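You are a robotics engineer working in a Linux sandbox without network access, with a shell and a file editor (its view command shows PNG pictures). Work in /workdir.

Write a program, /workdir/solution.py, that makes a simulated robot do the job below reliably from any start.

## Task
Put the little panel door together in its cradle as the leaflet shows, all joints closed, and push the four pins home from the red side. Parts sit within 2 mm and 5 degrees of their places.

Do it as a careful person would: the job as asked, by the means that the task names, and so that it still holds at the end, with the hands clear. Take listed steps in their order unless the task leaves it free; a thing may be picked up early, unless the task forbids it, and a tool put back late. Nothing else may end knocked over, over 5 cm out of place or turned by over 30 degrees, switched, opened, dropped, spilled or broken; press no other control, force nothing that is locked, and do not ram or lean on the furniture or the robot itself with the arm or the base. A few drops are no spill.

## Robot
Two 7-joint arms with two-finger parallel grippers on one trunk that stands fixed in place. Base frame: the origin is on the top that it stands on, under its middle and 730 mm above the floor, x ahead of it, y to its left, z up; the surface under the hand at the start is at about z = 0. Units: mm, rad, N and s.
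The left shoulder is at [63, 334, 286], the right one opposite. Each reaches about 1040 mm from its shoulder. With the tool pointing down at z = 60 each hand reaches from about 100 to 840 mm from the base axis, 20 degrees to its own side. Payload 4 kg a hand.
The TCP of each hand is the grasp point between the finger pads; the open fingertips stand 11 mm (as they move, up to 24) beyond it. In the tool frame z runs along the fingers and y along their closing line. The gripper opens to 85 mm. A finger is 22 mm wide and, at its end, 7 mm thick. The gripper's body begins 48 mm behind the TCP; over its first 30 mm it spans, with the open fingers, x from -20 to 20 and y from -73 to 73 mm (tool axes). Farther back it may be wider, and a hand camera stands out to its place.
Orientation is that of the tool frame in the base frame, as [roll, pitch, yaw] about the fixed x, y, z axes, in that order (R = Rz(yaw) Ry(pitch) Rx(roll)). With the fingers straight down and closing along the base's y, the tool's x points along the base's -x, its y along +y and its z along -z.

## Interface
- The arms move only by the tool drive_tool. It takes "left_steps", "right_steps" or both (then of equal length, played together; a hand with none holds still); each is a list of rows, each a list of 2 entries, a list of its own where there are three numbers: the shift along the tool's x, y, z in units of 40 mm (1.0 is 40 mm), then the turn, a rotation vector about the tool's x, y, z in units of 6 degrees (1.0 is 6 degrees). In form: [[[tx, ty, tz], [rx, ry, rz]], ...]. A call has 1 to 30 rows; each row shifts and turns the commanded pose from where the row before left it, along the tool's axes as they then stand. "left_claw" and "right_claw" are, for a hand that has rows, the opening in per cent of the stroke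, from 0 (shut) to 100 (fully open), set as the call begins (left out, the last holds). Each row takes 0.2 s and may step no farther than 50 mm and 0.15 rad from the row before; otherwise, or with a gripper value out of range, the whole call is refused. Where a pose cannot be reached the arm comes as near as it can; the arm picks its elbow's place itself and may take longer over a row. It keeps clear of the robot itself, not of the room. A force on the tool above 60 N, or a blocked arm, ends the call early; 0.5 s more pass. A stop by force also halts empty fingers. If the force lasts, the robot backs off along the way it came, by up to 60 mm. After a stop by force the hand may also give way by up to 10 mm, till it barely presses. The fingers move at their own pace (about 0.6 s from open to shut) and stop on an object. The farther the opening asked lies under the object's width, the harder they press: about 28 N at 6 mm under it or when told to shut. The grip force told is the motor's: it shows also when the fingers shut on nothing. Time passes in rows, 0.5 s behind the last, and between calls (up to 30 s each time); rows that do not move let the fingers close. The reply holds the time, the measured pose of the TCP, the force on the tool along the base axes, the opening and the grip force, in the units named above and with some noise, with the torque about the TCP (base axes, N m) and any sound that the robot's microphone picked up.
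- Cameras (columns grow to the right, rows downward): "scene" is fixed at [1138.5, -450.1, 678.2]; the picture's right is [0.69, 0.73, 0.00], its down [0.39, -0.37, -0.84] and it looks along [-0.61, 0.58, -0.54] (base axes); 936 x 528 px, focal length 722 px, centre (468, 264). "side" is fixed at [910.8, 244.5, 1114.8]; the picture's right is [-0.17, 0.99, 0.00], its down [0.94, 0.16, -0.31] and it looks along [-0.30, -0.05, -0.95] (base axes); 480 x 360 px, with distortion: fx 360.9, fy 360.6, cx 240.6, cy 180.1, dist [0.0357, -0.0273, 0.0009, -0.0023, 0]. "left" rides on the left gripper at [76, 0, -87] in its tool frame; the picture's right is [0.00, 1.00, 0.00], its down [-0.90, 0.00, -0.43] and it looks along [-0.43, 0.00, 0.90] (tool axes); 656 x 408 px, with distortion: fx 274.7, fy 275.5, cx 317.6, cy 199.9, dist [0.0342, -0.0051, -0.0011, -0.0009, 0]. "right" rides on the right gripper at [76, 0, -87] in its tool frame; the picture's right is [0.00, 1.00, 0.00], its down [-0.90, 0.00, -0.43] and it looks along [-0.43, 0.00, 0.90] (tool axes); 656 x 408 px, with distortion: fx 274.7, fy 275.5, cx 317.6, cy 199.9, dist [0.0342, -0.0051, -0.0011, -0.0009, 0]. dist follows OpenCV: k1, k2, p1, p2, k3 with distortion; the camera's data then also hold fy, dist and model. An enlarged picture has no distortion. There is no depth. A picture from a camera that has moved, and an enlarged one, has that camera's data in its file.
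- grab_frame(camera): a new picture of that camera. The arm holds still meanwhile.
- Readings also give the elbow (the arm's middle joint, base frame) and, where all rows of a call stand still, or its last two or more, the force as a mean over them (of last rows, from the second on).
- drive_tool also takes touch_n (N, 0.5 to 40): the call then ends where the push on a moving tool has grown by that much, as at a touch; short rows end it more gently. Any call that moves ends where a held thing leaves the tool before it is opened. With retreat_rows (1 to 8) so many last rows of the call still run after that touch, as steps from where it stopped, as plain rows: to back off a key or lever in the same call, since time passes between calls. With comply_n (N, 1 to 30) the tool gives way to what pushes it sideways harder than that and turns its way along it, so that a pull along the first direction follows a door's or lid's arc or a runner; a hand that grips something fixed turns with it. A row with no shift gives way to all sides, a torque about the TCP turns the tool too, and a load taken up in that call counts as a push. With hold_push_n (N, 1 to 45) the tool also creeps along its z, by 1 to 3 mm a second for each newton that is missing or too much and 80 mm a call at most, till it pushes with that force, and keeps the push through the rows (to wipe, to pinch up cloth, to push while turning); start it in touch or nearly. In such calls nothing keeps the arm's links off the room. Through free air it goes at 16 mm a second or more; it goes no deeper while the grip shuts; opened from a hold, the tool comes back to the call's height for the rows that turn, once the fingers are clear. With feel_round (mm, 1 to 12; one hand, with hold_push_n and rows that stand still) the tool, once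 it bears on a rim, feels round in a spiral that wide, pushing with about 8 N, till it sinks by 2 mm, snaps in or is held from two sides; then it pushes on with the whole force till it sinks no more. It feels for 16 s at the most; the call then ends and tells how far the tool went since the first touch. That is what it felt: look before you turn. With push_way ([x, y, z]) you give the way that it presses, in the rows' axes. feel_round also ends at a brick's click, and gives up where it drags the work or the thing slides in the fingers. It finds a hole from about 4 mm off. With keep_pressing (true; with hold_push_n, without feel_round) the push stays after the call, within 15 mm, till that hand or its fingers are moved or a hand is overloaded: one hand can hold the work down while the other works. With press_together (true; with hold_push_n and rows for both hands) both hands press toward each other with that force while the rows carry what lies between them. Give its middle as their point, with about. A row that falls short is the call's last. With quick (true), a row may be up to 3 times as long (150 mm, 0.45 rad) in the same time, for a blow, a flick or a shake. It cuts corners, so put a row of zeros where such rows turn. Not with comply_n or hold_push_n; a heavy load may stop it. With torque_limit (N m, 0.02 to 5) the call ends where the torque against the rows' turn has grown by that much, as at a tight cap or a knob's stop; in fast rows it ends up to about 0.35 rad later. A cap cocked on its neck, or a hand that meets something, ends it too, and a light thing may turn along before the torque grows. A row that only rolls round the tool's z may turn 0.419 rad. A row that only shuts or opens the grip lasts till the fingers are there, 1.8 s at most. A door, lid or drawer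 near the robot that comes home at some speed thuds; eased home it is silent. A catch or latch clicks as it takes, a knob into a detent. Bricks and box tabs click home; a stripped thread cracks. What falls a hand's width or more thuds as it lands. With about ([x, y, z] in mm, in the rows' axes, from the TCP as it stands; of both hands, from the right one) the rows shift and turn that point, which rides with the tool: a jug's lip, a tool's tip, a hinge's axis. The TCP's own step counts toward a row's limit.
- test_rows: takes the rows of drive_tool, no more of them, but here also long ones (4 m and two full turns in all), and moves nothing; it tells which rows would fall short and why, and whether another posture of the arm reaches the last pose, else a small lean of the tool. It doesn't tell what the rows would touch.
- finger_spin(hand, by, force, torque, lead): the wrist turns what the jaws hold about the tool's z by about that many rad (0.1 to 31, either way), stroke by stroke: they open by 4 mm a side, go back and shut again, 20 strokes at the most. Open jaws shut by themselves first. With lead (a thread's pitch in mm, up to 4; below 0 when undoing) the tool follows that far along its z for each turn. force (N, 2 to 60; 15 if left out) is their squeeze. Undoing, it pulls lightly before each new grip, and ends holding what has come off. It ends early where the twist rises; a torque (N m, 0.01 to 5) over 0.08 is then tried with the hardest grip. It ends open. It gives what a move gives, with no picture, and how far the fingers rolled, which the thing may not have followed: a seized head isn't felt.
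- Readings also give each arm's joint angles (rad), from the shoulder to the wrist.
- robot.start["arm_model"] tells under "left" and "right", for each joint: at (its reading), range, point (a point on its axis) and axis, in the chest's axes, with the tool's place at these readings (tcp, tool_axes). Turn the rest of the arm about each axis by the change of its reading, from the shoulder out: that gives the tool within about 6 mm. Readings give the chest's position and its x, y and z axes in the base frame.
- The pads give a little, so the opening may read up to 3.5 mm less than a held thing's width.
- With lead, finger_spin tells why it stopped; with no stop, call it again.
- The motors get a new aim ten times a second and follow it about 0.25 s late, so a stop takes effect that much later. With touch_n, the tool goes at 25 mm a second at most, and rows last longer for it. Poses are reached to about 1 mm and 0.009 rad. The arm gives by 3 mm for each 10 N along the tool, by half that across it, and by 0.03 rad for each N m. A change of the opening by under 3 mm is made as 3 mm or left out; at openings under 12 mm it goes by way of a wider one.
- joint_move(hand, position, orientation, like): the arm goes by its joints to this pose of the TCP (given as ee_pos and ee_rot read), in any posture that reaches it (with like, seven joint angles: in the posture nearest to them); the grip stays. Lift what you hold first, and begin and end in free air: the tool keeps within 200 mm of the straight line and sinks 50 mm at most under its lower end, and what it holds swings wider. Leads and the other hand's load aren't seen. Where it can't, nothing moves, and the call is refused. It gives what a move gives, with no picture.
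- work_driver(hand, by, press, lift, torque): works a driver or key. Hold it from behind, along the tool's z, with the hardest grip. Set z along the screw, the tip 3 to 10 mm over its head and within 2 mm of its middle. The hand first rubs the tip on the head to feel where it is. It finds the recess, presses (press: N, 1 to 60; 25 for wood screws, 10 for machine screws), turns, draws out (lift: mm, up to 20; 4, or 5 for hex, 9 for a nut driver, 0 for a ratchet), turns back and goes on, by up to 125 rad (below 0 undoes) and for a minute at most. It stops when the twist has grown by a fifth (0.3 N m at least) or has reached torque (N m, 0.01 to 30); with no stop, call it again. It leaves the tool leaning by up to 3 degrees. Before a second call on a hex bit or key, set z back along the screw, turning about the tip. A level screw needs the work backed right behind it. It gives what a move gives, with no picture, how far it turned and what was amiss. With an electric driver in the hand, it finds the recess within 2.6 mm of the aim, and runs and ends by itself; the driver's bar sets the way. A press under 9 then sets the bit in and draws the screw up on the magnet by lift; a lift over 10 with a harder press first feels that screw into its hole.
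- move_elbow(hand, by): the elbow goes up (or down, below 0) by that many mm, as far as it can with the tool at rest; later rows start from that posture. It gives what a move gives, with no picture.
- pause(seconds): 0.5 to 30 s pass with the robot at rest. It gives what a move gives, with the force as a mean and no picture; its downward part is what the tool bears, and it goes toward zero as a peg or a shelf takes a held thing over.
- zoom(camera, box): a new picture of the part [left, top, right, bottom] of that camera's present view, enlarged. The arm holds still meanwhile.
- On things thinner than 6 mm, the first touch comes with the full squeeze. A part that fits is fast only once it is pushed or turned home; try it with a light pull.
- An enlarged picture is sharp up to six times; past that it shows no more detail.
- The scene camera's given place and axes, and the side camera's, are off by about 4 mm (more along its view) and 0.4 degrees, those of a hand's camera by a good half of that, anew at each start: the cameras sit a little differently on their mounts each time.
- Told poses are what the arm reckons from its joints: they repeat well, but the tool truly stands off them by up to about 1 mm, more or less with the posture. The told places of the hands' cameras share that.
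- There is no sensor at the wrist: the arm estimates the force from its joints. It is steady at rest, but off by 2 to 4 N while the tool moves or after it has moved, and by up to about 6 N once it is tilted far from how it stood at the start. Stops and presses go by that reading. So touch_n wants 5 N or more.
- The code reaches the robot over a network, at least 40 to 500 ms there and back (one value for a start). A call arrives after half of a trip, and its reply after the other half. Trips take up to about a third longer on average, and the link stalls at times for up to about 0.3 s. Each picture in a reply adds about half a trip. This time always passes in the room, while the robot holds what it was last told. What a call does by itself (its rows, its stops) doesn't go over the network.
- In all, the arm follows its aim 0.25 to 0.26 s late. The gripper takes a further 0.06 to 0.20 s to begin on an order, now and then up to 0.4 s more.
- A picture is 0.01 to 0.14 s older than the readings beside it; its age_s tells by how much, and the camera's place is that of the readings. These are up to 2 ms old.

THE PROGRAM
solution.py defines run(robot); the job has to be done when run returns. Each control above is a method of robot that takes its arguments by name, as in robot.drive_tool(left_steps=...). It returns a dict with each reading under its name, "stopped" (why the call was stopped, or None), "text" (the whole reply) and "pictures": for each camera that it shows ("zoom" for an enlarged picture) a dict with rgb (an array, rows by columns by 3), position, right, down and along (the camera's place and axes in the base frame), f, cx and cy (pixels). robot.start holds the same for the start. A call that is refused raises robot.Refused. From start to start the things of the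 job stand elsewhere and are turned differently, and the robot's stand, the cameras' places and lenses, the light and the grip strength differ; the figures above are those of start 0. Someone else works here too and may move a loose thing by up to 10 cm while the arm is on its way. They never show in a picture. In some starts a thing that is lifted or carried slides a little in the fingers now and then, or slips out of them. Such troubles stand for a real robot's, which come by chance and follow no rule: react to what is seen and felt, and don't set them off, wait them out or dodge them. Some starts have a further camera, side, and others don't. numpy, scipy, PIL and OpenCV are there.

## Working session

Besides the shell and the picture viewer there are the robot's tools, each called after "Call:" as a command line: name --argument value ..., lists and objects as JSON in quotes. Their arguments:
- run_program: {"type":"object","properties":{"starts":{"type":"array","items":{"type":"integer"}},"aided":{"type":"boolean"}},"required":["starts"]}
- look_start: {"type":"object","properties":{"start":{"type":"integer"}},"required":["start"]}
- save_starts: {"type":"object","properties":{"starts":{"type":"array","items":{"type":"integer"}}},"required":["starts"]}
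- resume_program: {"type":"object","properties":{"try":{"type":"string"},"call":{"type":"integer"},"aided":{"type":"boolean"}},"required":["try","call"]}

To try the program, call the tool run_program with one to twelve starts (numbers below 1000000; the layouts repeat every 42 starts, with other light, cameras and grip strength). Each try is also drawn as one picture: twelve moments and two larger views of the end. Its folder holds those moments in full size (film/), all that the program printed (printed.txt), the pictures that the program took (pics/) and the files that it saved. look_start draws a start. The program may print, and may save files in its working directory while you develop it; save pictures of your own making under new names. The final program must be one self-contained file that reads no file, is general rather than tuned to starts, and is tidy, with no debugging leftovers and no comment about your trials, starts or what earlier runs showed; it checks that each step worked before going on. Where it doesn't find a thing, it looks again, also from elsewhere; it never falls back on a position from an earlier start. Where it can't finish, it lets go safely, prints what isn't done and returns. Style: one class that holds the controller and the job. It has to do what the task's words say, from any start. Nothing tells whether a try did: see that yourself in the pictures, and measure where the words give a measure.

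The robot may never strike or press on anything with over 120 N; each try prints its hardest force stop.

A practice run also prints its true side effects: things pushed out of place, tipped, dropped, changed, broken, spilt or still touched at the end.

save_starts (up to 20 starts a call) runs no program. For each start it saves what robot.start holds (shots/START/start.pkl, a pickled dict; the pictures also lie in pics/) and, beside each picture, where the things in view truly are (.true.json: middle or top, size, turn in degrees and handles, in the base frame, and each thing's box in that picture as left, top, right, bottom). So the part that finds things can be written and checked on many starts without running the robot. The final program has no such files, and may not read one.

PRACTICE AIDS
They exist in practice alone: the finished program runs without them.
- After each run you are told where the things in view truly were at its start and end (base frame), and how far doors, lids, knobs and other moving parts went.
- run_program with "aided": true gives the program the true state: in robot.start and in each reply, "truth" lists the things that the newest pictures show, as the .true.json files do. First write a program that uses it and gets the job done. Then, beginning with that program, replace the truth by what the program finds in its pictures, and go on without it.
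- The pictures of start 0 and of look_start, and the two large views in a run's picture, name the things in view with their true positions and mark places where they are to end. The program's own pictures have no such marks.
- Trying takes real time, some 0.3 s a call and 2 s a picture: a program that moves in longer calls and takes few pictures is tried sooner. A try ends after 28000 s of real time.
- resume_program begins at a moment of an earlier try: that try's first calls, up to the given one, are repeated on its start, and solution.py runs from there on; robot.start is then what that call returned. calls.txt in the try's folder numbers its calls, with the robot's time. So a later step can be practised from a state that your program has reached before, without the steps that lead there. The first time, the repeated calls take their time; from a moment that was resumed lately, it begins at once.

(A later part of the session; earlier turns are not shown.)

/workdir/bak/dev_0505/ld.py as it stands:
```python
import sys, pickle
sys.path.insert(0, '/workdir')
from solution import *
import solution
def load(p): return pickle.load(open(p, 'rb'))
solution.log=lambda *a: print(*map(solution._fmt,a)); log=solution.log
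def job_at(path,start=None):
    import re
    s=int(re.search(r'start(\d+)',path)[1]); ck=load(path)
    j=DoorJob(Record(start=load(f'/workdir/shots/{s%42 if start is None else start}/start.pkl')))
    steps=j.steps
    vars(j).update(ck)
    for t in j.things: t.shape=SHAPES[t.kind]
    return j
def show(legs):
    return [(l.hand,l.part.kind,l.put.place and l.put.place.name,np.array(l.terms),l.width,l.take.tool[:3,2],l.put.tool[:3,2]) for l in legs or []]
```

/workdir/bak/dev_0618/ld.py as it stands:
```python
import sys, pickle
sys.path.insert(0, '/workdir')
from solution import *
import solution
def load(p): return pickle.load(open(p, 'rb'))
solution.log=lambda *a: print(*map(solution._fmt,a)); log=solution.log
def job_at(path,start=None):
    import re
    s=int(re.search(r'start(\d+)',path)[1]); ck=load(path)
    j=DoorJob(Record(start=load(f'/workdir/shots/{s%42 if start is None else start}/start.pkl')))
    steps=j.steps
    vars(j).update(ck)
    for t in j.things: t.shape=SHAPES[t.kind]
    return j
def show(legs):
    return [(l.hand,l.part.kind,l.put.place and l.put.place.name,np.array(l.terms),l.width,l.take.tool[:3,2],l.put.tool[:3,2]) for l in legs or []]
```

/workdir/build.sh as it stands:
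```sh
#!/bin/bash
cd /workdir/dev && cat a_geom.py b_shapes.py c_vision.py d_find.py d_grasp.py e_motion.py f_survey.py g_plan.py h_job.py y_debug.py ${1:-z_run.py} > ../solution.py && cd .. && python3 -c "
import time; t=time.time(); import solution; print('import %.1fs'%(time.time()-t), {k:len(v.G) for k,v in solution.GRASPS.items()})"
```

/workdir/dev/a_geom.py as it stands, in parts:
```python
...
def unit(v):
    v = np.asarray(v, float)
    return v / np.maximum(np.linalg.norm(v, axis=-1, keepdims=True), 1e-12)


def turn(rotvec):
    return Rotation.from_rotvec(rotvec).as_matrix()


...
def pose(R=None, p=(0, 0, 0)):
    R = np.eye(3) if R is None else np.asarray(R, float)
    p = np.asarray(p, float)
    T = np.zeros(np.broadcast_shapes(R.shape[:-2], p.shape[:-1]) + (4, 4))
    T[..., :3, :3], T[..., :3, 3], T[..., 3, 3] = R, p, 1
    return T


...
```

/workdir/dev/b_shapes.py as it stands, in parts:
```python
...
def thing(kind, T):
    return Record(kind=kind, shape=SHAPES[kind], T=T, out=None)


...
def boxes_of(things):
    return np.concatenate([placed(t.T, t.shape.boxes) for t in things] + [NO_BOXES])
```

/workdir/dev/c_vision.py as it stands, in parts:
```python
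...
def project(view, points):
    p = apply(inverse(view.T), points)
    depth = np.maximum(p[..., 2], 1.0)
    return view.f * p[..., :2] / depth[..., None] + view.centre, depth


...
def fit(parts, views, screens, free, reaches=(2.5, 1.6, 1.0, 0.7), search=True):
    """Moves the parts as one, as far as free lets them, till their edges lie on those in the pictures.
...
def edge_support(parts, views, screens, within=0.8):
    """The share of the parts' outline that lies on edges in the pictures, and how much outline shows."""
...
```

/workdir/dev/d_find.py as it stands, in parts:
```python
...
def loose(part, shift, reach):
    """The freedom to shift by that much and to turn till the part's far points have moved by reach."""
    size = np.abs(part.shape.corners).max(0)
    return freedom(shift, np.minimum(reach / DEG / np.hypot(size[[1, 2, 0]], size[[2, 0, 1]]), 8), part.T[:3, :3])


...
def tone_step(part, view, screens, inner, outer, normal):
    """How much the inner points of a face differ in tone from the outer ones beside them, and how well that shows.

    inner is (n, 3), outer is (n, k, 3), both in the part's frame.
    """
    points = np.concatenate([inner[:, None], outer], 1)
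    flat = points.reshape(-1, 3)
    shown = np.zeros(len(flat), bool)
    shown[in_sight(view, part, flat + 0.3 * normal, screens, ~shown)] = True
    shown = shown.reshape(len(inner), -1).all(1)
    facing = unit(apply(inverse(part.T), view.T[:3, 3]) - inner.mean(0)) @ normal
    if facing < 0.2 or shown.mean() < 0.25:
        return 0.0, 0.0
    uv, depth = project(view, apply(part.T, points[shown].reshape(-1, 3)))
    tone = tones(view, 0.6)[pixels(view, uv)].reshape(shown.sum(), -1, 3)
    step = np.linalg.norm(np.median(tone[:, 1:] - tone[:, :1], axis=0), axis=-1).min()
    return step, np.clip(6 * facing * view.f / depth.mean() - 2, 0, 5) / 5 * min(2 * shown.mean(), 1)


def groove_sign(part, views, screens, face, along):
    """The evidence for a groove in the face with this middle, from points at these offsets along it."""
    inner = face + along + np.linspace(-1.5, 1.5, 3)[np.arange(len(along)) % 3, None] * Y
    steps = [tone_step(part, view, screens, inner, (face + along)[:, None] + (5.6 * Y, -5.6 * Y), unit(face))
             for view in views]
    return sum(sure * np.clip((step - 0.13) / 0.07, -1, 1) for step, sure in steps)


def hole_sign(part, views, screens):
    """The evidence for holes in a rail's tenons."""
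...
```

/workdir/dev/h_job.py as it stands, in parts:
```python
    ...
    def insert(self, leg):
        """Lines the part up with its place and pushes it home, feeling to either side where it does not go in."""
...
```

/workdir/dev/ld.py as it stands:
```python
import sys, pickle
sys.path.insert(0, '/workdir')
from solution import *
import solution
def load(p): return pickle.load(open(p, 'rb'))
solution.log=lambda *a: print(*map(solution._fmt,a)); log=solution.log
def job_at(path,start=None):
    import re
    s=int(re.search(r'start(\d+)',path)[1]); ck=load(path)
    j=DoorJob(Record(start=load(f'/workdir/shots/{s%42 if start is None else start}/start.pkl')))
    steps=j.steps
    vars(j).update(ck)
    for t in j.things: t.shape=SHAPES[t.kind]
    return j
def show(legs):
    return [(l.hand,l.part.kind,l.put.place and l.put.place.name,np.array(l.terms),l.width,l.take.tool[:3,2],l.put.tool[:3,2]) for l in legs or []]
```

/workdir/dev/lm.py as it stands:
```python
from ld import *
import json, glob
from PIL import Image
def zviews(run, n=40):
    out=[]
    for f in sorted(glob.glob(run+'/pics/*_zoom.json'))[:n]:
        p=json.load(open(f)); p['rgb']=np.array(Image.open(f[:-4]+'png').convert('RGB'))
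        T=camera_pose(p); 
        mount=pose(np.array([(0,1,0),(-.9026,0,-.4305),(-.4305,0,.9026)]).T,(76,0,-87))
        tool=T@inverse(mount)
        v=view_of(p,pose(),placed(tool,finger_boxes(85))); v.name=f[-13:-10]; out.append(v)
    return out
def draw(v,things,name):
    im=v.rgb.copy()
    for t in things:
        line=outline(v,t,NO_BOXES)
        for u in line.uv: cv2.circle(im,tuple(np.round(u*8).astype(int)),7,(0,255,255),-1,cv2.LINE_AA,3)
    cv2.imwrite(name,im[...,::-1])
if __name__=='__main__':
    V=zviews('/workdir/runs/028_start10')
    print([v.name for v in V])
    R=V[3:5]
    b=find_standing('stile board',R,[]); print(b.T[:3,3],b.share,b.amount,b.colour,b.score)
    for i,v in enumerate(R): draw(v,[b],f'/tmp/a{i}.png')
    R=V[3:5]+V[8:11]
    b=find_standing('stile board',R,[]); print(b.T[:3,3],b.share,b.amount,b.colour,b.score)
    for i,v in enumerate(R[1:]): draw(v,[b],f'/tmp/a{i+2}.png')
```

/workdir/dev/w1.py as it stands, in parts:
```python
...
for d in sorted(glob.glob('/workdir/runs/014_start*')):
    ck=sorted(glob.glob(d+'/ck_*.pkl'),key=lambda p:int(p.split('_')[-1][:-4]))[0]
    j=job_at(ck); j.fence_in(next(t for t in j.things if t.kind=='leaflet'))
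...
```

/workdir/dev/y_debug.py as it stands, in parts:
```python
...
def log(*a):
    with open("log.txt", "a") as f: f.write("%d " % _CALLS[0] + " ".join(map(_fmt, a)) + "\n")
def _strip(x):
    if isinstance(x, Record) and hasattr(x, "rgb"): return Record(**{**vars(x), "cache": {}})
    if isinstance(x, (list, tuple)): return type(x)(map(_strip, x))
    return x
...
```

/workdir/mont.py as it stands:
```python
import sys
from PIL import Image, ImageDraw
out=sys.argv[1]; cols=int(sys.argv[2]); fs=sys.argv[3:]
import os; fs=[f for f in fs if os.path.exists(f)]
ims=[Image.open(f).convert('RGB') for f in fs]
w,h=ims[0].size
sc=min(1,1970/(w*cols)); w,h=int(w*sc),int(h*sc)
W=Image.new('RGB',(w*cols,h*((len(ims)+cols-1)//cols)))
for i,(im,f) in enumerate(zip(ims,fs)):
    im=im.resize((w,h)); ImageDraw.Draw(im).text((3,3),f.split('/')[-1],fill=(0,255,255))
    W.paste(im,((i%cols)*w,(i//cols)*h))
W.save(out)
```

View /tmp/m.png

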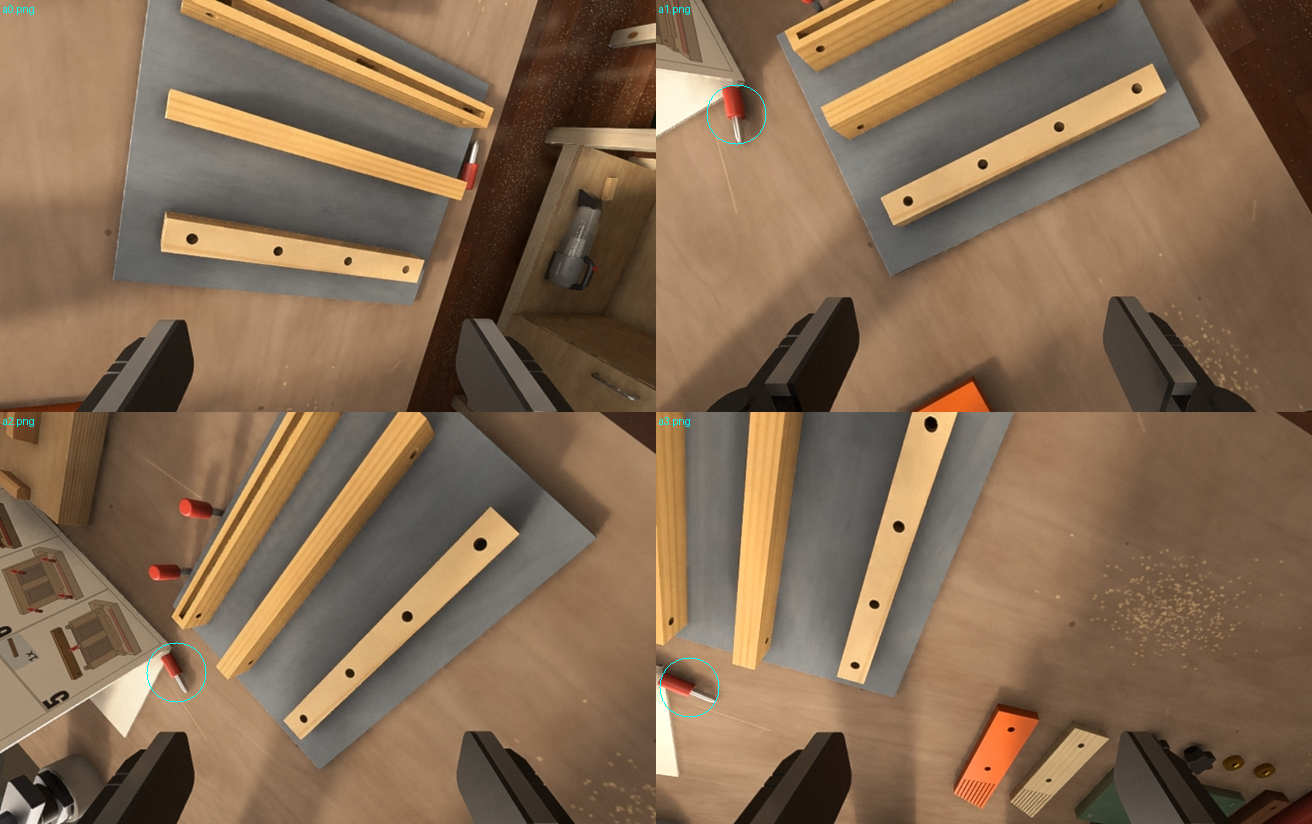

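```bash
cd /workdir && python3 - <<'E'
import json
for s in range(28):
    d=json.load(open(f'shots/{s}/pics/000_scene.true.json'))
    th=d['things'] if isinstance(d,dict) and 'things' in d else d
    if s==0: print(type(d), list(d)[:5] if isinstance(d,dict) else '')
    print(s,[(round(t.get('centre',t.get('top'))[2]),t.get('tilt')) for t in th if 'pin' in t['name']],[(t['name'][:8],round(t.get('centre',t.get('top'))[2]),t.get('tilt')) for t in th if 'panel' in t['name'] and 'leaf' not in t['name']])
E
grep -vE "  scene|misfit|room|hover|closed|identi" runs/028_start17/log.txt | awk '$1>=425' | cut -c1-190 | head -150
```

```text
<class 'dict'> ['time_s', 'things']
0 [(17, 91), (16, 90), (16, 90), (16, 90)] [('raised w', 78, 0), ('raised w', 78, 0)]
1 [(26, 0), (16, 90), (7, 90), (8, 90), (18, 0)] [('raised w', 78, 0), ('raised w', 78, 0), ('rail and', 25, 0)]
2 [(16, 90), (16, 90), (16, 90), (16, 90), (18, 0)] [('raised w', 78, 0), ('raised w', 78, 0), ('rail and', 25, 0)]
3 [(16, 90), (17, 90), (16, 90), (17, 90), (18, 0)] [('raised w', 78, 0), ('raised w', 78, 0), ('rail and', 25, 0)]
4 [(16, 90), (16, 90), (16, 90), (8, 90), (18, 0)] [('raised w', 78, 0), ('raised w', 78, 0), ('rail and', 25, 0)]
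5 [(16, 90), (16, 90), (26, 0), (17, 90), (18, 0)] [('raised w', 78, 0), ('raised w', 78, 0), ('rail and', 25, 0)]
6 [(16, 90), (16, 90), (16, 90), (16, 90), (18, 0)] [('raised w', 78, 0), ('raised w', 78, 1), ('rail and', 25, 0)]
7 [(16, 90), (26, 0), (16, 90), (26, 0), (18, 0)] [('raised w', 78, 0), ('raised w', 78, 0)]
8 [(16, 90), (12, 100), (16, 90), (16, 90), (18, 0)] [('raised w', 78, 0), ('raised w', 78, 0)]
9 [(26, 0), (16, 90), (11, 97), (26, 0), (18, 0)] [('raised w', 78, 1), ('raised w', 78, 0), ('rail and', 25, 0)]
10 [(17, 116), (16, 90), (17, 90), (16, 90), (18, 0)] [('raised w', 78, 0), ('raised w', 78, 0), ('rail and', 25, 0)]
11 [(26, 0), (26, 0), (7, 90), (7, 90), (18, 0)] [('raised w', 78, 0), ('raised w', 78, 1), ('rail and', 25, 0)]
12 [(16, 90), (16, 90), (26, 0), (16, 90), (18, 0)] [('raised w', 78, 0), ('raised w', 78, 0), ('rail and', 25, 0)]
13 [(16, 90), (16, 90), (16, 90), (26, 0), (18, 0)] [('raised w', 78, 0), ('raised w', 78, 0), ('rail and', 25, 0)]
14 [(16, 90), (16, 90), (16, 90), (16, 90), (18, 0)] [('raised w', 78, 0), ('raised w', 78, 0), ('rail and', 25, 0)]
15 [(16, 90), (16, 90), (16, 90), (26, 0), (18, 0)] [('raised w', 78, 0), ('raised w', 78, 0), ('rail and', 25, 0)]
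16 [(16, 90), (26, 0), (16, 90), (16, 90), (18, 0)] [('raised w', 78, 0), ('raised w', 78, 0), ('rail and', 25, 0)]
17 [(16, 90), (16, 90), (16, 90), (16, 90), (18, 0)] [('raised w', 78, 0), ('raised w', 78, 1), ('rail and', 25, 0)]
18 [(17, 90), (26, 0), (26, 0), (11, 98)] [('raised w', 78, 0), ('raised w', 78, 0), ('rail and', 25, 0)]
19 [(16, 90), (17, 90), (16, 90), (16, 90), (18, 0)] [('raised w', 78, 0), ('raised w', 78, 0)]
20 [(26, 0), (16, 90), (16, 90), (16, 90), (18, 0)] [('raised w', 78, 0), ('raised w', 78, 0)]
21 [(8, 90), (26, 0), (16, 90), (16, 90), (18, 0)] [('raised w', 78, 0), ('raised w', 78, 0), ('rail and', 25, 0)]
22 [(16, 90), (8, 90), (16, 90), (8, 90), (18, 0)] [('raised w', 78, 0), ('raised w', 78, 0)]
23 [(26, 0), (8, 90), (16, 90), (26, 0), (18, 0)] [('raised w', 78, 0), ('raised w', 78, 0), ('rail and', 25, 0)]
24 [(11, 98), (26, 0), (16, 90), (16, 90), (18, 0)] [('raised w', 78, 0), ('raised w', 78, 0)]
25 [(8, 90), (26, 0), (17, 90), (7, 90), (18, 0)] [('raised w', 78, 0), ('raised w', 78, 0), ('rail and', 25, 0)]
26 [(16, 90), (16, 90), (16, 90), (26, 0), (18, 0)] [('raised w', 78, 0), ('raised w', 78, 0)]
27 [(16, 90), (26, 0), (16, 90), (16, 90), (18, 0)] [('raised w', 78, 0), ('raised w', 78, 0), ('rail and', 25, 0)]
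428     advance True 0.74 [-1.4 1.5 2.1] 38.00
434   door [0.2 1.4 -0.0][-0.0 0.0 0.1] (0.65 81.63) False
434   part [0.1 0.1 0.5][1.4 -1.8 2.1] ((0.85 28.30) (0.00 0.00))
435     advance True 1.54 [-3.6 2.1 -1.5] 14.80
437   door [-0.2 -0.5 0.0][0.0 -0.0 -0.1] (0.71 98.89) False
437   part [-0.2 -0.5 0.2][-0.1 0.1 -0.4] ((0.81 30.14) (0.00 0.00))
441     advance True 1.06 [-1.6 1.8 -1.0] 14.80
443   depth 9.22 nominal 9.29 0.83 st[0,0,57]/0 st[-1,0,211]/180 pi[116,-11,63]/92 pi[-118,-28,64]/89 ra[116,1,134]
444     advance True 0.55 [0.1 1.4 -0.1] 14.80
446   depth 19.37 nominal 19.60 0.82 st[0,0,57]/0 st[-1,0,211]/180 pi[116,-11,63]/92 pi[-116,-17,63]/89 ra[116,1,134]
447     advance True 1.05 [0.7 2.4 -1.7] 14.80
449   depth 25.01 nominal 25.43 0.81 st[0,0,57]/0 st[0,0,211]/180 pi[116,-11,63]/92 pi[-117,-12,63]/88 ra[117,1,134]/
453   door [-0.0 0.6 0.0][-0.0 -0.1 0.2] (0.75 259.64) False
453   part [1.2 -0.0 -0.5][-0.2 0.2 1.0] ((0.85 50.43) (0.86 35.30))
453 RESULT first lower pin 0.86 0.96 ([1.0 0.9] [1.3 0.7]) st[0,0,57]/0 st[-1,0,211]/180 pi[116,-11,63]/92 pi[-118,-11,62]/92 ra[117,0,135]/0 ra[-1,0,134]/0 ra[-118,0,133]/0 pa[-59,0,134]/0 
453 PRESS first lower pin left 0.95 [inf inf inf inf inf inf 1.2 inf 0.8 inf] [0.1 -0.5 -0.8]
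460     advance True 6.15 [4.7 4.0 1.8] 0.00
465   door [-0.3 -0.2 -0.3][-0.0 0.1 0.0] (0.85 332.53) True
465   part [0.0 0.0 0.0][0.0 0.0 0.0] ((0.00 0.00) (0.00 0.00))
465 RESULT first lower pin 0.00 0.00 ([0.0 0.0] [0.0 0.0]) st[0,0,57]/0 st[-1,0,211]/180 pi[116,-11,63]/92 pi[-118,-11,63]/92 ra[117,0,134]/0 ra[-1,0,134]/0 ra[-118,0,134]/0 pa[-59,1,134]/0 
465 FAILED pin
465 search left [672.3 89.5 0.0] Counter({'pin': 1})
466 TRUTH-OFF drawbore pin [672.0 88.0 63.0] 128.00 92 173.91
477 search left [556.3 83.2 1.1] Counter({'pin': 1})
484 search left [752.4 268.7 1.4] Counter({'pin': 1})
491 search right [740.0 -114.6 0.7] Counter({'pin': 1})
496 search left [562.5 274.9 1.4] Counter({'pin': 1})
505 search right [550.1 -108.5 0.7] Counter({'pin': 1})
513 search left [366.4 89.4 1.1] Counter({'pin': 1})
520 search left [372.6 281.1 1.4] Counter({'pin': 1})
526 search right [360.2 -102.3 0.7] Counter({'pin': 1})
533 search left [758.6 460.4 1.7] Counter({'pin': 1})
539 search left [568.7 466.6 1.7] Counter({'pin': 1})
545 search right [733.7 -306.3 0.4] Counter({'pin': 1})
552 search right [543.8 -300.1 0.4] Counter({'pin': 1})
558 search left [378.8 472.7 1.7] Counter({'pin': 1})
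567 search right [353.9 -294.0 0.4] Counter({'pin': 1})
575 search left [764.9 652.1 2.0] Counter({'pin': 1})
581 search left [575.0 658.3 2.0] Counter({'pin': 1})
587 search left [385.1 664.4 2.0] Counter({'pin': 1})
593 CHECKPOINT first lower pin 1117.50
593 PLAN first lower pin ((right None [0.1 1.0 0.6] 15 [-0.1 -0.1 -1.0] [-0.0 0.0 -1.0]) (left first lower pin [2.2 1.8 1.3] 15 [-0.4 -0.3 -0.9] [-0.0 -0.8 -0.6])) 0.80 1117.50
599     advance True 0.92 [1.4 0.7 0.5] 38.40
604     advance True 0.98 [1.4 1.1 -0.6] 38.40
610     advance True 0.89 [0.0 0.5 1.3] 14.80
611     advance True 1.88 [-0.9 -0.8 4.0] 14.80
620     advance True 0.75 [-2.7 0.4 0.8] 38.00
625     advance True 1.76 [-1.7 1.6 0.8] 38.00
632   door [0.4 0.0 0.2][-0.0 -0.0 0.1] (0.62 79.97) False
632   part [-0.8 -1.2 -0.0][0.2 -0.3 0.1] ((0.89 31.33) (0.00 0.00))
633 TRUTH-OFF door cradle [586.0 170.0 32.0] 124.00 0 9.09
633 TRUTH-OFF oak stile [586.0 169.0 57.0] 124.00 0 9.56
633 TRUTH-OFF oak stile [586.0 169.0 211.0] 124.00 180 8.97
633 TRUTH-OFF oak centre rail [586.0 170.0 134.0] -56.00 0 8.58
633 TRUTH-OFF oak end rail [652.0 73.0 134.0] 124.00 0 15.49
633 TRUTH-OFF raised walnut panel [618.0 122.0 134.0] 124.00 0 12.48
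633     advance True 5.19 [4.4 4.8 0.9] 14.80
634 TRUTH-OFF raised walnut panel [619.0 122.0 134.0] 124.00 0 11.69
636   door [-6.0 -5.7 0.4][0.0 -0.0 -2.9] (0.63 90.60) False
636   part [0.0 -0.2 0.3][-0.1 0.1 -0.4] ((0.84 30.43) (0.00 0.00))
637 TRUTH-OFF door cradle [578.0 164.0 32.0] 120.00 0 10.87
637 TRUTH-OFF oak stile [578.0 163.0 57.0] 120.00 0 11.24
637 TRUTH-OFF oak stile [578.0 164.0 211.0] 120.00 180 10.04
637 TRUTH-OFF oak centre rail [578.0 164.0 134.0] -60.00 0 10.34
637 TRUTH-OFF oak end rail [637.0 63.0 134.0] 120.00 0 19.22
637 TRUTH-OFF raised walnut panel [607.0 114.0 134.0] 120.00 0 14.89
638 TRUTH-OFF oak stile [578.0 163.0 211.0] 120.00 180 10.66
638 TRUTH-OFF oak end rail [637.0 62.0 134.0] 120.00 0 19.79
640 TRUTH-OFF door cradle [573.0 159.0 32.0] 117.00 0 17.86
640 TRUTH-OFF oak stile [573.0 159.0 57.0] 117.00 0 17.59
640 TRUTH-OFF oak stile [573.0 159.0 211.0] 117.00 180 17.00
640 TRUTH-OFF oak centre rail [573.0 160.0 134.0] -63.00 0 16.68
640 TRUTH-OFF oak end rail [626.0 55.0 134.0] 117.00 0 32.76
640 TRUTH-OFF raised walnut panel [599.0 109.0 134.0] 117.00 0 24.29
640 TRUTH-OFF raised walnut panel [546.0 212.0 134.0] 117.00 0 9.37
640     advance True 1.92 [5.2 5.6 1.7] 14.80
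642   depth 7.98 nominal 7.98 0.29 st[0,0,57]/0 st[-1,0,211]/180 pi[115,-27,63]/92 pi[-117,5,63]/91 pi[-115,-48,63]
643 TRUTH-OFF door cradle [572.0 159.0 32.0] 117.00 0 18.66
643 TRUTH-OFF oak stile [572.0 159.0 57.0] 117.00 0 18.38
643 TRUTH-OFF oak stile [572.0 159.0 211.0] 117.00 180 17.77
643 TRUTH-OFF oak centre rail [572.0 159.0 134.0] -63.00 0 18.07
643 TRUTH-OFF oak end rail [624.0 54.0 134.0] 117.00 0 34.97
643 TRUTH-OFF raised walnut panel [598.0 108.0 134.0] 117.00 0 25.66
643 TRUTH-OFF raised walnut panel [546.0 211.0 134.0] 117.00 0 10.04
645   depth 10.06 nominal 10.06 0.29 st[0,0,57]/0 st[-1,0,211]/180 pi[113,-27,63]/92 pi[-118,6,63]/91 pi[-115,-46,63]
645 RETRY first lower pin
648     advance True 0.52 [-2.0 1.7 -0.6] 14.80
650   door [-17.7 -10.3 0.5][-0.0 -0.0 -1.4] (0.50 81.12) False
650   part [0.1 -0.1 -0.1][-0.1 0.2 -0.0] ((0.85 30.36) (0.00 0.00))
651 TRUTH-OFF oak end rail [520.0 263.0 134.0] -64.00 0 16.53
651 TRUTH-OFF oak end rail [622.0 53.0 134.0] 116.00 0 14.14
651 TRUTH-OFF raised walnut panel [596.0 106.0 134.0] 116.00 0 7.06
651 TRUTH-OFF raised walnut panel [545.0 211.0 134.0] 116.00 0 8.98
652 TRUTH-OFF oak end rail [520.0 262.0 134.0] -66.00 0 16.23
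652 TRUTH-OFF oak end rail [616.0 49.0 134.0] 114.00 0 21.23
652 TRUTH-OFF raised walnut panel [591.0 104.0 134.0] 114.00 0 12.02
653 TRUTH-OFF raised walnut panel [544.0 209.0 134.0] 114.00 0 7.71
654 TRUTH-OFF door cradle [562.0 152.0 32.0] 112.00 0 10.66
654 TRUTH-OFF oak stile [562.0 152.0 57.0] 112.00 0 10.52
654 TRUTH-OFF oak stile [562.0 152.0 211.0] 112.00 180 10.33
654 TRUTH-OFF oak end rail [519.0 260.0 134.0] -68.00 0 14.83
654 TRUTH-OFF oak centre rail [562.0 152.0 134.0] -68.00 0 10.42
654 TRUTH-OFF oak end rail [605.0 43.0 134.0] 112.00 0 33.60
654 TRUTH-OFF raised walnut panel [583.0 99.0 134.0] 112.00 0 21.34
654     advance True 1.31 [5.0 4.9 2.3] 14.80
656   depth -7.45 nominal 8.70 0.62 st[0,0,57]/0 st[-1,0,211]/180 pi[111,-36,63]/92 pi[-117,13,63]/91 pi[-113,-40,64
657 TRUTH-OFF door cradle [561.0 151.0 32.0] 111.00 0 12.07
657 TRUTH-OFF oak stile [561.0 151.0 57.0] 111.00 0 11.90
657 TRUTH-OFF oak stile [561.0 151.0 211.0] 111.00 180 11.71
657 TRUTH-OFF oak centre rail [561.0 152.0 134.0] -69.00 0 11.08
657 TRUTH-OFF oak end rail [604.0 43.0 134.0] 111.00 0 34.43
657 TRUTH-OFF raised walnut panel [582.0 98.0 134.0] 111.00 0 22.73
659   depth 0.13 nominal 16.15 0.59 st[0,0,57]/0 st[-1,0,211]/180 pi[111,-37,63]/92 pi[-117,13,63]/92 pi[-113,-33,63
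659 RETRY first lower pin
662     advance True 1.53 [-1.7 2.5 -0.2] 14.80
664   door [-15.3 -10.3 -0.2][-0.0 0.0 -2.0] (0.46 85.04) False
664   part [-0.1 0.2 0.2][-0.2 0.3 -0.3] ((0.84 30.36) (0.00 0.00))
665 TRUTH-OFF raised walnut panel [540.0 206.0 134.0] 111.00 0 17.88
668 TRUTH-OFF oak centre rail [561.0 151.0 134.0] -69.00 0 7.78
668 TRUTH-OFF oak end rail [604.0 42.0 134.0] 111.00 0 13.11
668     advance True 1.09 [-1.2 6.4 1.3] 14.80
670   depth 6.51 nominal 8.92 0.63 st[0,0,57]/0 st[-1,0,211]/180 pi[112,-33,63]/92 pi[-118,10,62]/92 pi[-112,-22,66
671 TRUTH-OFF oak stile [562.0 151.0 211.0] 111.00 180 8.65
673   depth 9.94 nominal 10.24 0.59 st[0,0,57]/0 st[-1,-1,211]/180 pi[112,-33,63]/92 pi[-118,9,62]/92 pi[-112,-21,66
674 TRUTH-OFF oak end rail [603.0 42.0 134.0] 111.00 0 13.90
674     advance False 4.75 [-2.3 2.8 0.4] 14.80
676   depth 14.94 nominal 15.13 0.59 st[0,0,57]/0 st[-1,0,211]/180 pi[112,-33,63]/92 pi[-118,10,62]/92 pi[-111,-16,68
679   depth 14.99 nominal 15.24 0.61 st[0,0,57]/0 st[-1,0,211]/180 pi[112,-33,63]/92 pi[-118,10,61]/93 pi[-111,-16,68
680 TRUTH-OFF oak stile [561.0 150.0 211.0] 111.00 180 7.65
680 TRUTH-OFF oak end rail [520.0 259.0 134.0] -69.00 0 28.57
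680 TRUTH-OFF oak end rail [602.0 41.0 134.0] 111.00 0 15.28
680     advance False 9.16 [-4.1 2.6 1.5] 14.80
682 TRUTH-OFF oak end rail [519.0 259.0 134.0] -69.00 0 27.63
682   depth 11.70 nominal 15.79 0.65 st[-1,0,57]/0 st[-2,-1,211]/180 pi[111,-34,62]/92 pi[-119,10,61]/93 pi[-112,-16,
685   depth 14.78 nominal 15.42 0.60 st[-1,0,57]/0 st[-2,-1,211]/180 pi[111,-34,63]/92 pi[-119,10,61]/93 pi[-112,-16,
686 TRUTH-OFF drawbore pin [531.0 264.0 63.0] 109.00 92 30.01
686 TRUTH-OFF drawbore pin [613.0 45.0 63.0] 109.00 92 23.44
686 TRUTH-OFF drawbore pin [628.0 71.0 47.0] -89.00 90 22.83
689   door [0.0 0.0 0.0][0.0 0.0 0.0] (0.28 275.35) False
697 door found [[ -0.35  -0.94   0.   561.25]
 [  0.94  -0.35   0.   149.02]
 [  0.     0.     1.    -1.29]
 [  0.     0.     0.     1.  ]] 11.09 0.64
697 RESULT first lower pin 0.00 0.00 ([-0.0 -0.0] [0.0 0.0]) st[-1,0,57]/0 st[-1,0,211]/180 pi[116,-13,63]/92 pi[-118,-12,63]/92 pi[-99,-35,47]/90 ra[116,1,134]/0 ra[0,-1,134]/0 ra[-118,0,13
701   door [-0.3 1.7 1.7][-0.0 -0.0 -0.0] (0.71 390.56) False
701   part [1.0 -0.8 -0.6][-0.5 0.9 -0.8] ((0.81 47.70) (0.85 36.24))
701 RESULT first lower pin 0.83 0.72 ([0.7 0.7] [0.7 1.8]) st[-1,0,57]/0 st[-1,0,211]/180 pi[116,-13,63]/92 pi[-118,-12,63]/92 pi[-99,-35,47]/90 ra[115,1,134]/0 ra[0,-1,134]/0 ra[-118,0,134]
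701 PRESS first lower pin left 0.72 [inf inf inf inf inf inf inf inf 0.8 inf] [-0.1 -0.5 -0.8]
705 TRUTH-OFF drawbore pin [627.0 71.0 47.0] -89.00 90 34.35
705     advance True 5.86 [4.4 2.7 -0.1] 0.00
```

```bash
cd /workdir && cat > dev/gr.py <<'E'
from ld import *
import glob, sys, re
rows=[]
for run in sorted(glob.glob('/workdir/runs/028_start*')+glob.glob('/workdir/runs/018_start*')):
    for f in sorted(glob.glob(run+'/sight_*.pkl')+glob.glob(run+'/hover_*.pkl')):
        d=load(f)
        if 'rail' not in d[1]: continue
        views,kind,T=d[:3]
        screens=d[3] if 'hover' in f else boxes_of([thing(k,t) for k,t in d[3]])
        part=thing(kind,T); 
        fit([part],views,screens,loose(part,1.5,1.5))
        share=edge_support([part],views,screens)[0]
        if share<0.6: continue
        for i,v in enumerate(views):
            for s in (1,-1):
                along=np.r_[-52:53:4][:,None]*Z; face=s*18*X
                inner = face + along + np.linspace(-1.5, 1.5, 3)[np.arange(len(along)) % 3, None] * Y
                step,sure=tone_step(part,v,screens,inner,(face+along)[:,None]+(5.6*Y,-5.6*Y),unit(face))
                if sure>0: rows.append(Record(f=f,i=i,s=s,kind=kind,T=part.T,screens=screens,view=solution._strip(v),step=step,sure=sure,groove=kind=='centre rail' or s>0))
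pickle.dump(rows,open('/tmp/grooves.pkl','wb'))
for g in (True,False):
    a=np.array([(r.step,r.sure) for r in rows if r.groove==g]); print(g,len(a)); print(np.histogram(a[:,0],bins=np.r_[0:0.31:0.025,0.5,1,3],weights=a[:,1])[0].round(1))
E
cd dev && python3 gr.py; grep -E "identi|found" ../runs/028_start16/log.txt | head -40
```

```text
True 154
[ 3.4  0.3  0.   0.   0.   0.   0.   0.   0.   0.   0.   0.   0.  55.8 27.8]
False 62
[18.  10.1  3.3  0.   0.   0.   0.   0.   0.   0.   0.   0.   0.   0.   0. ]
33 found stile [558.8 -80.7 27.0] 0.87 1051.96 0.64
33 identify stile [558.8 -80.7 27.0] [0.0 0.0 1.0] 1.84 6
33 found stile [554.1 -150.3 26.9] 0.89 527.50 0.63
33 identify stile [554.1 -150.3 26.9] [0.0 0.0 -1.0] 1.83 6
33 found pin [418.5 -192.3 15.8] 0.77 108.62 0.62
33 found pin [665.3 -186.4 15.5] 0.74 115.71 0.59
33 found pin [584.2 -214.0 16.5] 0.76 107.91 0.69
33 found pin [670.4 -37.7 25.8] 0.81 83.72 0.78
52 found panel [554.9 512.9 78.3] 0.75 524.35 0.97
52 found panel [653.0 436.8 78.5] 0.70 499.97 0.99
52 found centre rail [501.8 511.1 18.7] 0.83 468.66 0.32
52 identify centre rail [501.8 511.1 18.7] [-0.2 -1.0 0.0] 0.00 0
55 identify end rail [501.8 511.5 18.2] [-0.2 -1.0 -0.0] 0.92 1
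58 identify end rail [501.6 511.4 18.4] [-0.2 -1.0 0.0] 0.92 2
61 identify end rail [501.5 511.2 18.3] [-0.2 -1.0 -0.0] 1.36 3
61 found centre rail [700.7 453.0 18.5] 0.83 407.02 0.27
61 identify centre rail [700.7 453.0 18.5] [0.2 1.0 -0.0] 0.00 0
64 identify end rail [700.9 453.9 17.8] [0.2 1.0 0.0] 0.00 1
68 identify end rail [700.4 453.6 18.2] [0.2 1.0 0.0] 0.48 2
71 identify end rail [700.4 453.6 18.2] [0.2 1.0 0.0] 0.78 3
74 identify end rail [700.3 453.6 18.3] [0.2 1.0 0.0] 1.01 4
77 identify end rail [700.3 453.6 18.3] [0.2 1.0 0.0] 1.14 5
80 identify end rail [700.4 453.7 18.3] [0.2 1.0 0.0] 1.68 6
80 found centre rail [409.2 584.5 18.4] 0.75 338.32 0.45
80 identify centre rail [409.2 584.5 18.4] [-0.9 -0.5 0.0] 0.00 0
83 identify centre rail [408.5 584.2 17.9] [-0.9 -0.5 -0.0] 0.15 1
85 identify centre rail [409.0 583.9 18.5] [-0.9 -0.5 0.0] 0.81 2
88 identify centre rail [409.0 583.9 18.4] [-0.9 -0.5 0.0] 1.20 3
91 identify centre rail [409.0 584.1 18.2] [-0.9 -0.5 -0.0] 1.08 4
94 identify centre rail [409.0 584.0 18.2] [-0.9 -0.5 0.0] 0.72 5
97 identify centre rail [409.0 584.0 18.2] [-0.9 -0.5 0.0] 0.90 6
148   identity centre rail 0.00 0.98
203   identity end rail 0.00 0.31
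234 REFUSED joint_move it found no way there; nothing moved
238   identity end rail 3.14 0.63
645 found panel [652.6 435.7 80.1] 0.39 484.54 0.22
685 found panel [555.3 513.4 77.3] 0.41 409.91 0.68
729 found panel [542.3 531.3 87.6] 0.78 721.80 0.98
```

```bash
cd /workdir/dev && cat > /tmp/t.py <<'E'
import sys; sys.path.insert(0,'/workdir/dev')
from lm import *
j=job_at('../runs/028_start16/ck_97.pkl')
V=zviews('../runs/028_start16',80)
rails=[t for t in j.things if 'rail' in t.kind and 'board' not in t.kind]
k=0
for part in rails:
    print(part.kind,part.T[:3,3],part.T[:3,0])
    for v in V:
        v.T=v.told@j.mount_fix['left']
        if np.linalg.norm(v.T[:3,3]-part.T[:3,3])>300 or np.linalg.norm(project(v,part.T[:3,3])[0]-(328,204))>60: continue
        sc=j.screens(part); out=[]
        for s in (1,-1):
            along=np.r_[-52:53:4][:,None]*Z; face=s*18*X
            inner = face + along + np.linspace(-1.5, 1.5, 3)[np.arange(len(along)) % 3, None] * Y
            out.append(tone_step(part,v,sc,inner,(face+along)[:,None]+(5.6*Y,-5.6*Y),unit(face)))
        log(v.name,out,hole_sign(part,[v],sc))
        if part is rails[0]: cv2.imwrite(f'/tmp/a{k}.png',v.rgb[...,::-1]); draw(v,[part],f'/tmp/a{k+3}.png'); k+=1
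E
python3 /tmp/t.py; cd ..; python3 mont.py /tmp/m.png 3 /tmp/a[0-5].png
```

```text
end rail [501.46 511.25  18.33] [-0.99  0.16 -0.  ]
072 ((0.19 0.96) (0.00 0.00)) 1.00
076 ((0.00 0.00) (0.00 0.00)) 0.50
080 ((0.21 0.70) (0.00 0.00)) 0.99
260 ((0.00 0.00) (0.00 0.00)) 0.85
263 ((0.00 0.00) (0.00 0.00)) 0.72
end rail [700.36 453.65  18.27] [ 0.97 -0.23  0.  ]
088 ((0.29 0.49) (0.00 0.00)) 1.00
092 ((0.00 0.00) (0.09 0.80)) 0.50
095 ((0.28 0.27) (0.00 0.00)) 1.00
102 ((0.41 0.73) (0.00 0.00)) 0.97
200 ((0.00 0.00) (0.00 0.00)) 1.00
203 ((0.00 0.00) (0.00 0.00)) 0.95
centre rail [409.05 583.98  18.25] [ 0.46 -0.89 -0.  ]
106 ((0.05 1.00) (0.00 0.00)) -1.00
108 ((0.00 0.00) (0.54 1.00)) -1.00
112 ((0.16 0.80) (0.00 0.00)) -0.95
116 ((0.00 0.00) (0.59 0.78)) -0.97
119 ((0.07 0.77) (0.00 0.00)) -0.95
122 ((0.00 0.00) (0.41 0.75)) -0.96
164 ((0.00 0.00) (0.00 0.00)) -0.79
168 ((0.00 0.00) (0.00 0.00)) -0.49
```

View /tmp/m.png

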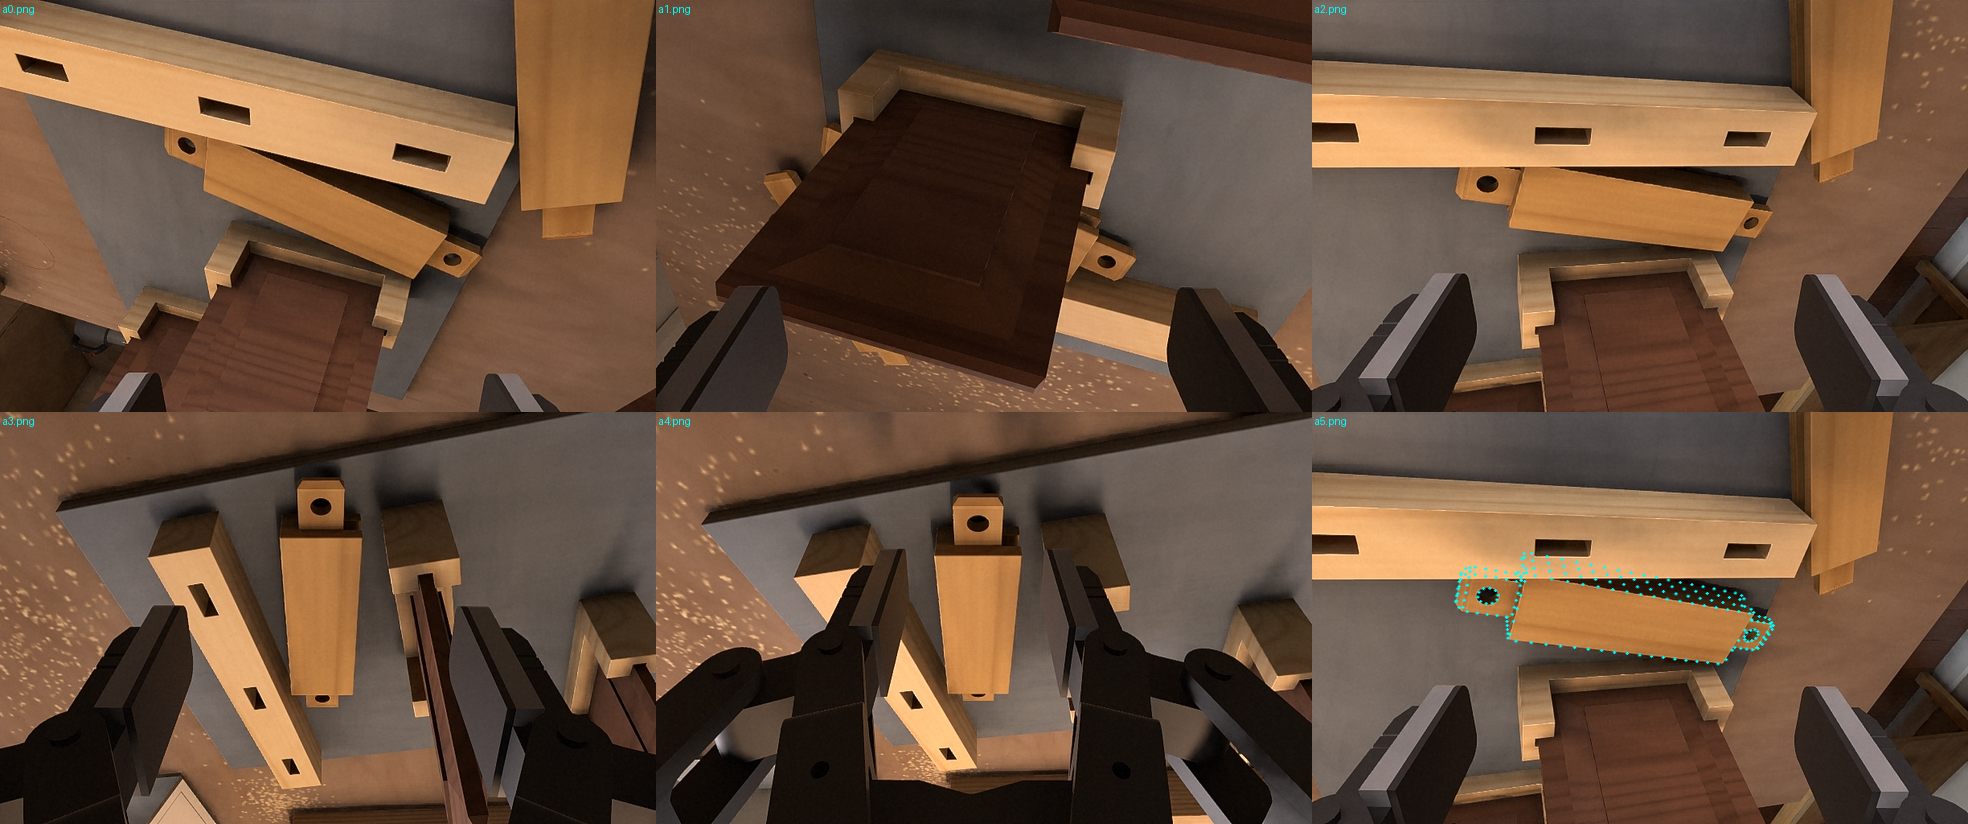

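```bash
cd /workdir && python3 - <<'E'
s=open('dev/d_find.py').read()
old=s[s.index("    step = np.linalg.norm(np.median(tone[:, 1:]"):s.index("def groove_sign")]
new='''    steps, lit = np.median(tone[:, 1:] - tone[:, :1], axis=0), np.clip(2 * np.median(tone[:, 1:, 0]) - 6.8, 0, 1)
    sharp = np.clip(6 * facing * view.f / depth.mean() - 2, 0, 5) / 5
    return (steps @ unit(steps.sum(0))).min(), lit * sharp * min(2 * shown.mean(), 1)


'''
s=s.replace(old,new)
open('dev/d_find.py','w').write(s)
E
./build.sh; cat > dev/gr2.py <<'E'
from lm import *
rows=[]
for run in sorted(glob.glob('/workdir/runs/028_start*')+glob.glob('/workdir/runs/018_start*')):
    cks=sorted(glob.glob(run+'/ck_*.pkl'),key=lambda f:int(f.split('_')[-1][:-4]))
    if not cks: continue
    j=job_at(cks[0]); n=int(cks[0].split('_')[-1][:-4])
    V=[v for v in zviews(run,90) if int(v.name)<n*1.3+5]
    for k,part in enumerate([t for t in j.things if 'rail' in t.kind and 'board' not in t.kind]):
        if run.endswith('028_start16') and k==0: part.T=part.T@pose(turn(np.pi*Z))
        for v in V:
            v.T=v.told@j.mount_fix['left']
            if np.linalg.norm(v.T[:3,3]-part.T[:3,3])>300 or np.linalg.norm(project(v,part.T[:3,3])[0]-(328,204))>60: continue
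            sc=j.screens(part)
            if edge_support([part],[v],sc)[0]<0.5: continue
            for s in (1,-1):
                along=np.r_[-52:53:4][:,None]*Z; face=s*18*X
                inner = face + along + np.linspace(-1.5, 1.5, 3)[np.arange(len(along)) % 3, None] * Y
                step,sure=tone_step(part,v,sc,inner,(face+along)[:,None]+(5.6*Y,-5.6*Y),unit(face))
                if sure>0: rows.append((step,sure,part.kind=='centre rail' or s>0,run[-11:],v.name))
            h=hole_sign(part,[v],sc)
            if h*(1 if part.kind=='end rail' else -1)<-0.1: print('hole',run[-11:],v.name,h)
for g in (True,False):
    a=np.array([r[:2] for r in rows if r[2]==g]); print(g,len(a)); print(np.histogram(a[:,0],bins=np.r_[-1,0:0.31:0.025,0.5,1,3],weights=a[:,1])[0].round(1))
for r in rows:
    if (r[2] and r[0]<0.25) or (not r[2] and r[0]>0.08): log(r)
E
cd dev; python3 gr2.py; python3 gr.py
```

```text
import 1.5s {'stile': 752, 'end rail': 1092, 'centre rail': 546, 'panel': 104, 'pin': 712}
hole 018_start22 092 -0.5
hole 028_start22 091 -0.5
True 88
[ 2.3  0.   2.   0.8  0.5  3.2  2.4  1.8  0.5  0.5  1.   2.6  3.5 21.7 25.4  2. ]
False 47
[30.6  3.9  1.   0.   0.6  0.   0.   0.   0.   0.   0.7  0.   0.   0.   0.   0. ]
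(0.19 0.48 True 018_start14 094)
(0.23 0.69 False 018_start22 074)
(-0.11 0.25 True 018_start22 082)
(0.13 0.55 True /018_start4 113)
(0.12 1.00 True /018_start5 071)
(0.17 1.00 True /018_start5 080)
(0.10 0.58 True /018_start6 085)
(0.19 0.02 True /018_start7 081)
(0.15 1.00 True /018_start7 087)
(-0.04 0.52 True 028_start11 135)
(0.03 0.24 True 028_start11 142)
(0.21 0.47 True 028_start14 092)
(-0.02 0.79 True 028_start15 072)
(0.03 0.77 True 028_start15 080)
(-0.08 0.73 True 028_start15 085)
(0.05 1.00 True 028_start16 106)
(0.16 0.80 True 028_start16 112)
(0.07 0.77 True 028_start16 119)
(0.12 0.64 True 028_start22 070)
(0.08 0.53 True 028_start22 077)
(0.12 1.00 True /028_start5 072)
(0.25 1.00 True /028_start5 082)
(0.22 0.04 True /028_start7 083)
(0.15 0.87 True /028_start7 088)
True 154
[ 1.2  0.   0.   0.   0.   0.   0.   0.   0.   0.   0.   0.   0.  55.6 27.8]
False 62
[13.1  0.4  0.   0.   0.   0.   0.   0.   0.   0.   0.   0.   0.   0.   0. ]
```

```bash
cd /workdir && python3 mont.py /tmp/m.png 3 runs/028_start15/pics/072_zoom.png runs/028_start15/pics/080_zoom.png runs/028_start16/pics/106_zoom.png runs/028_start11/pics/135_zoom.png runs/018_start22/pics/074_zoom.png runs/028_start22/pics/077_zoom.png
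```

```text
(no output)
```

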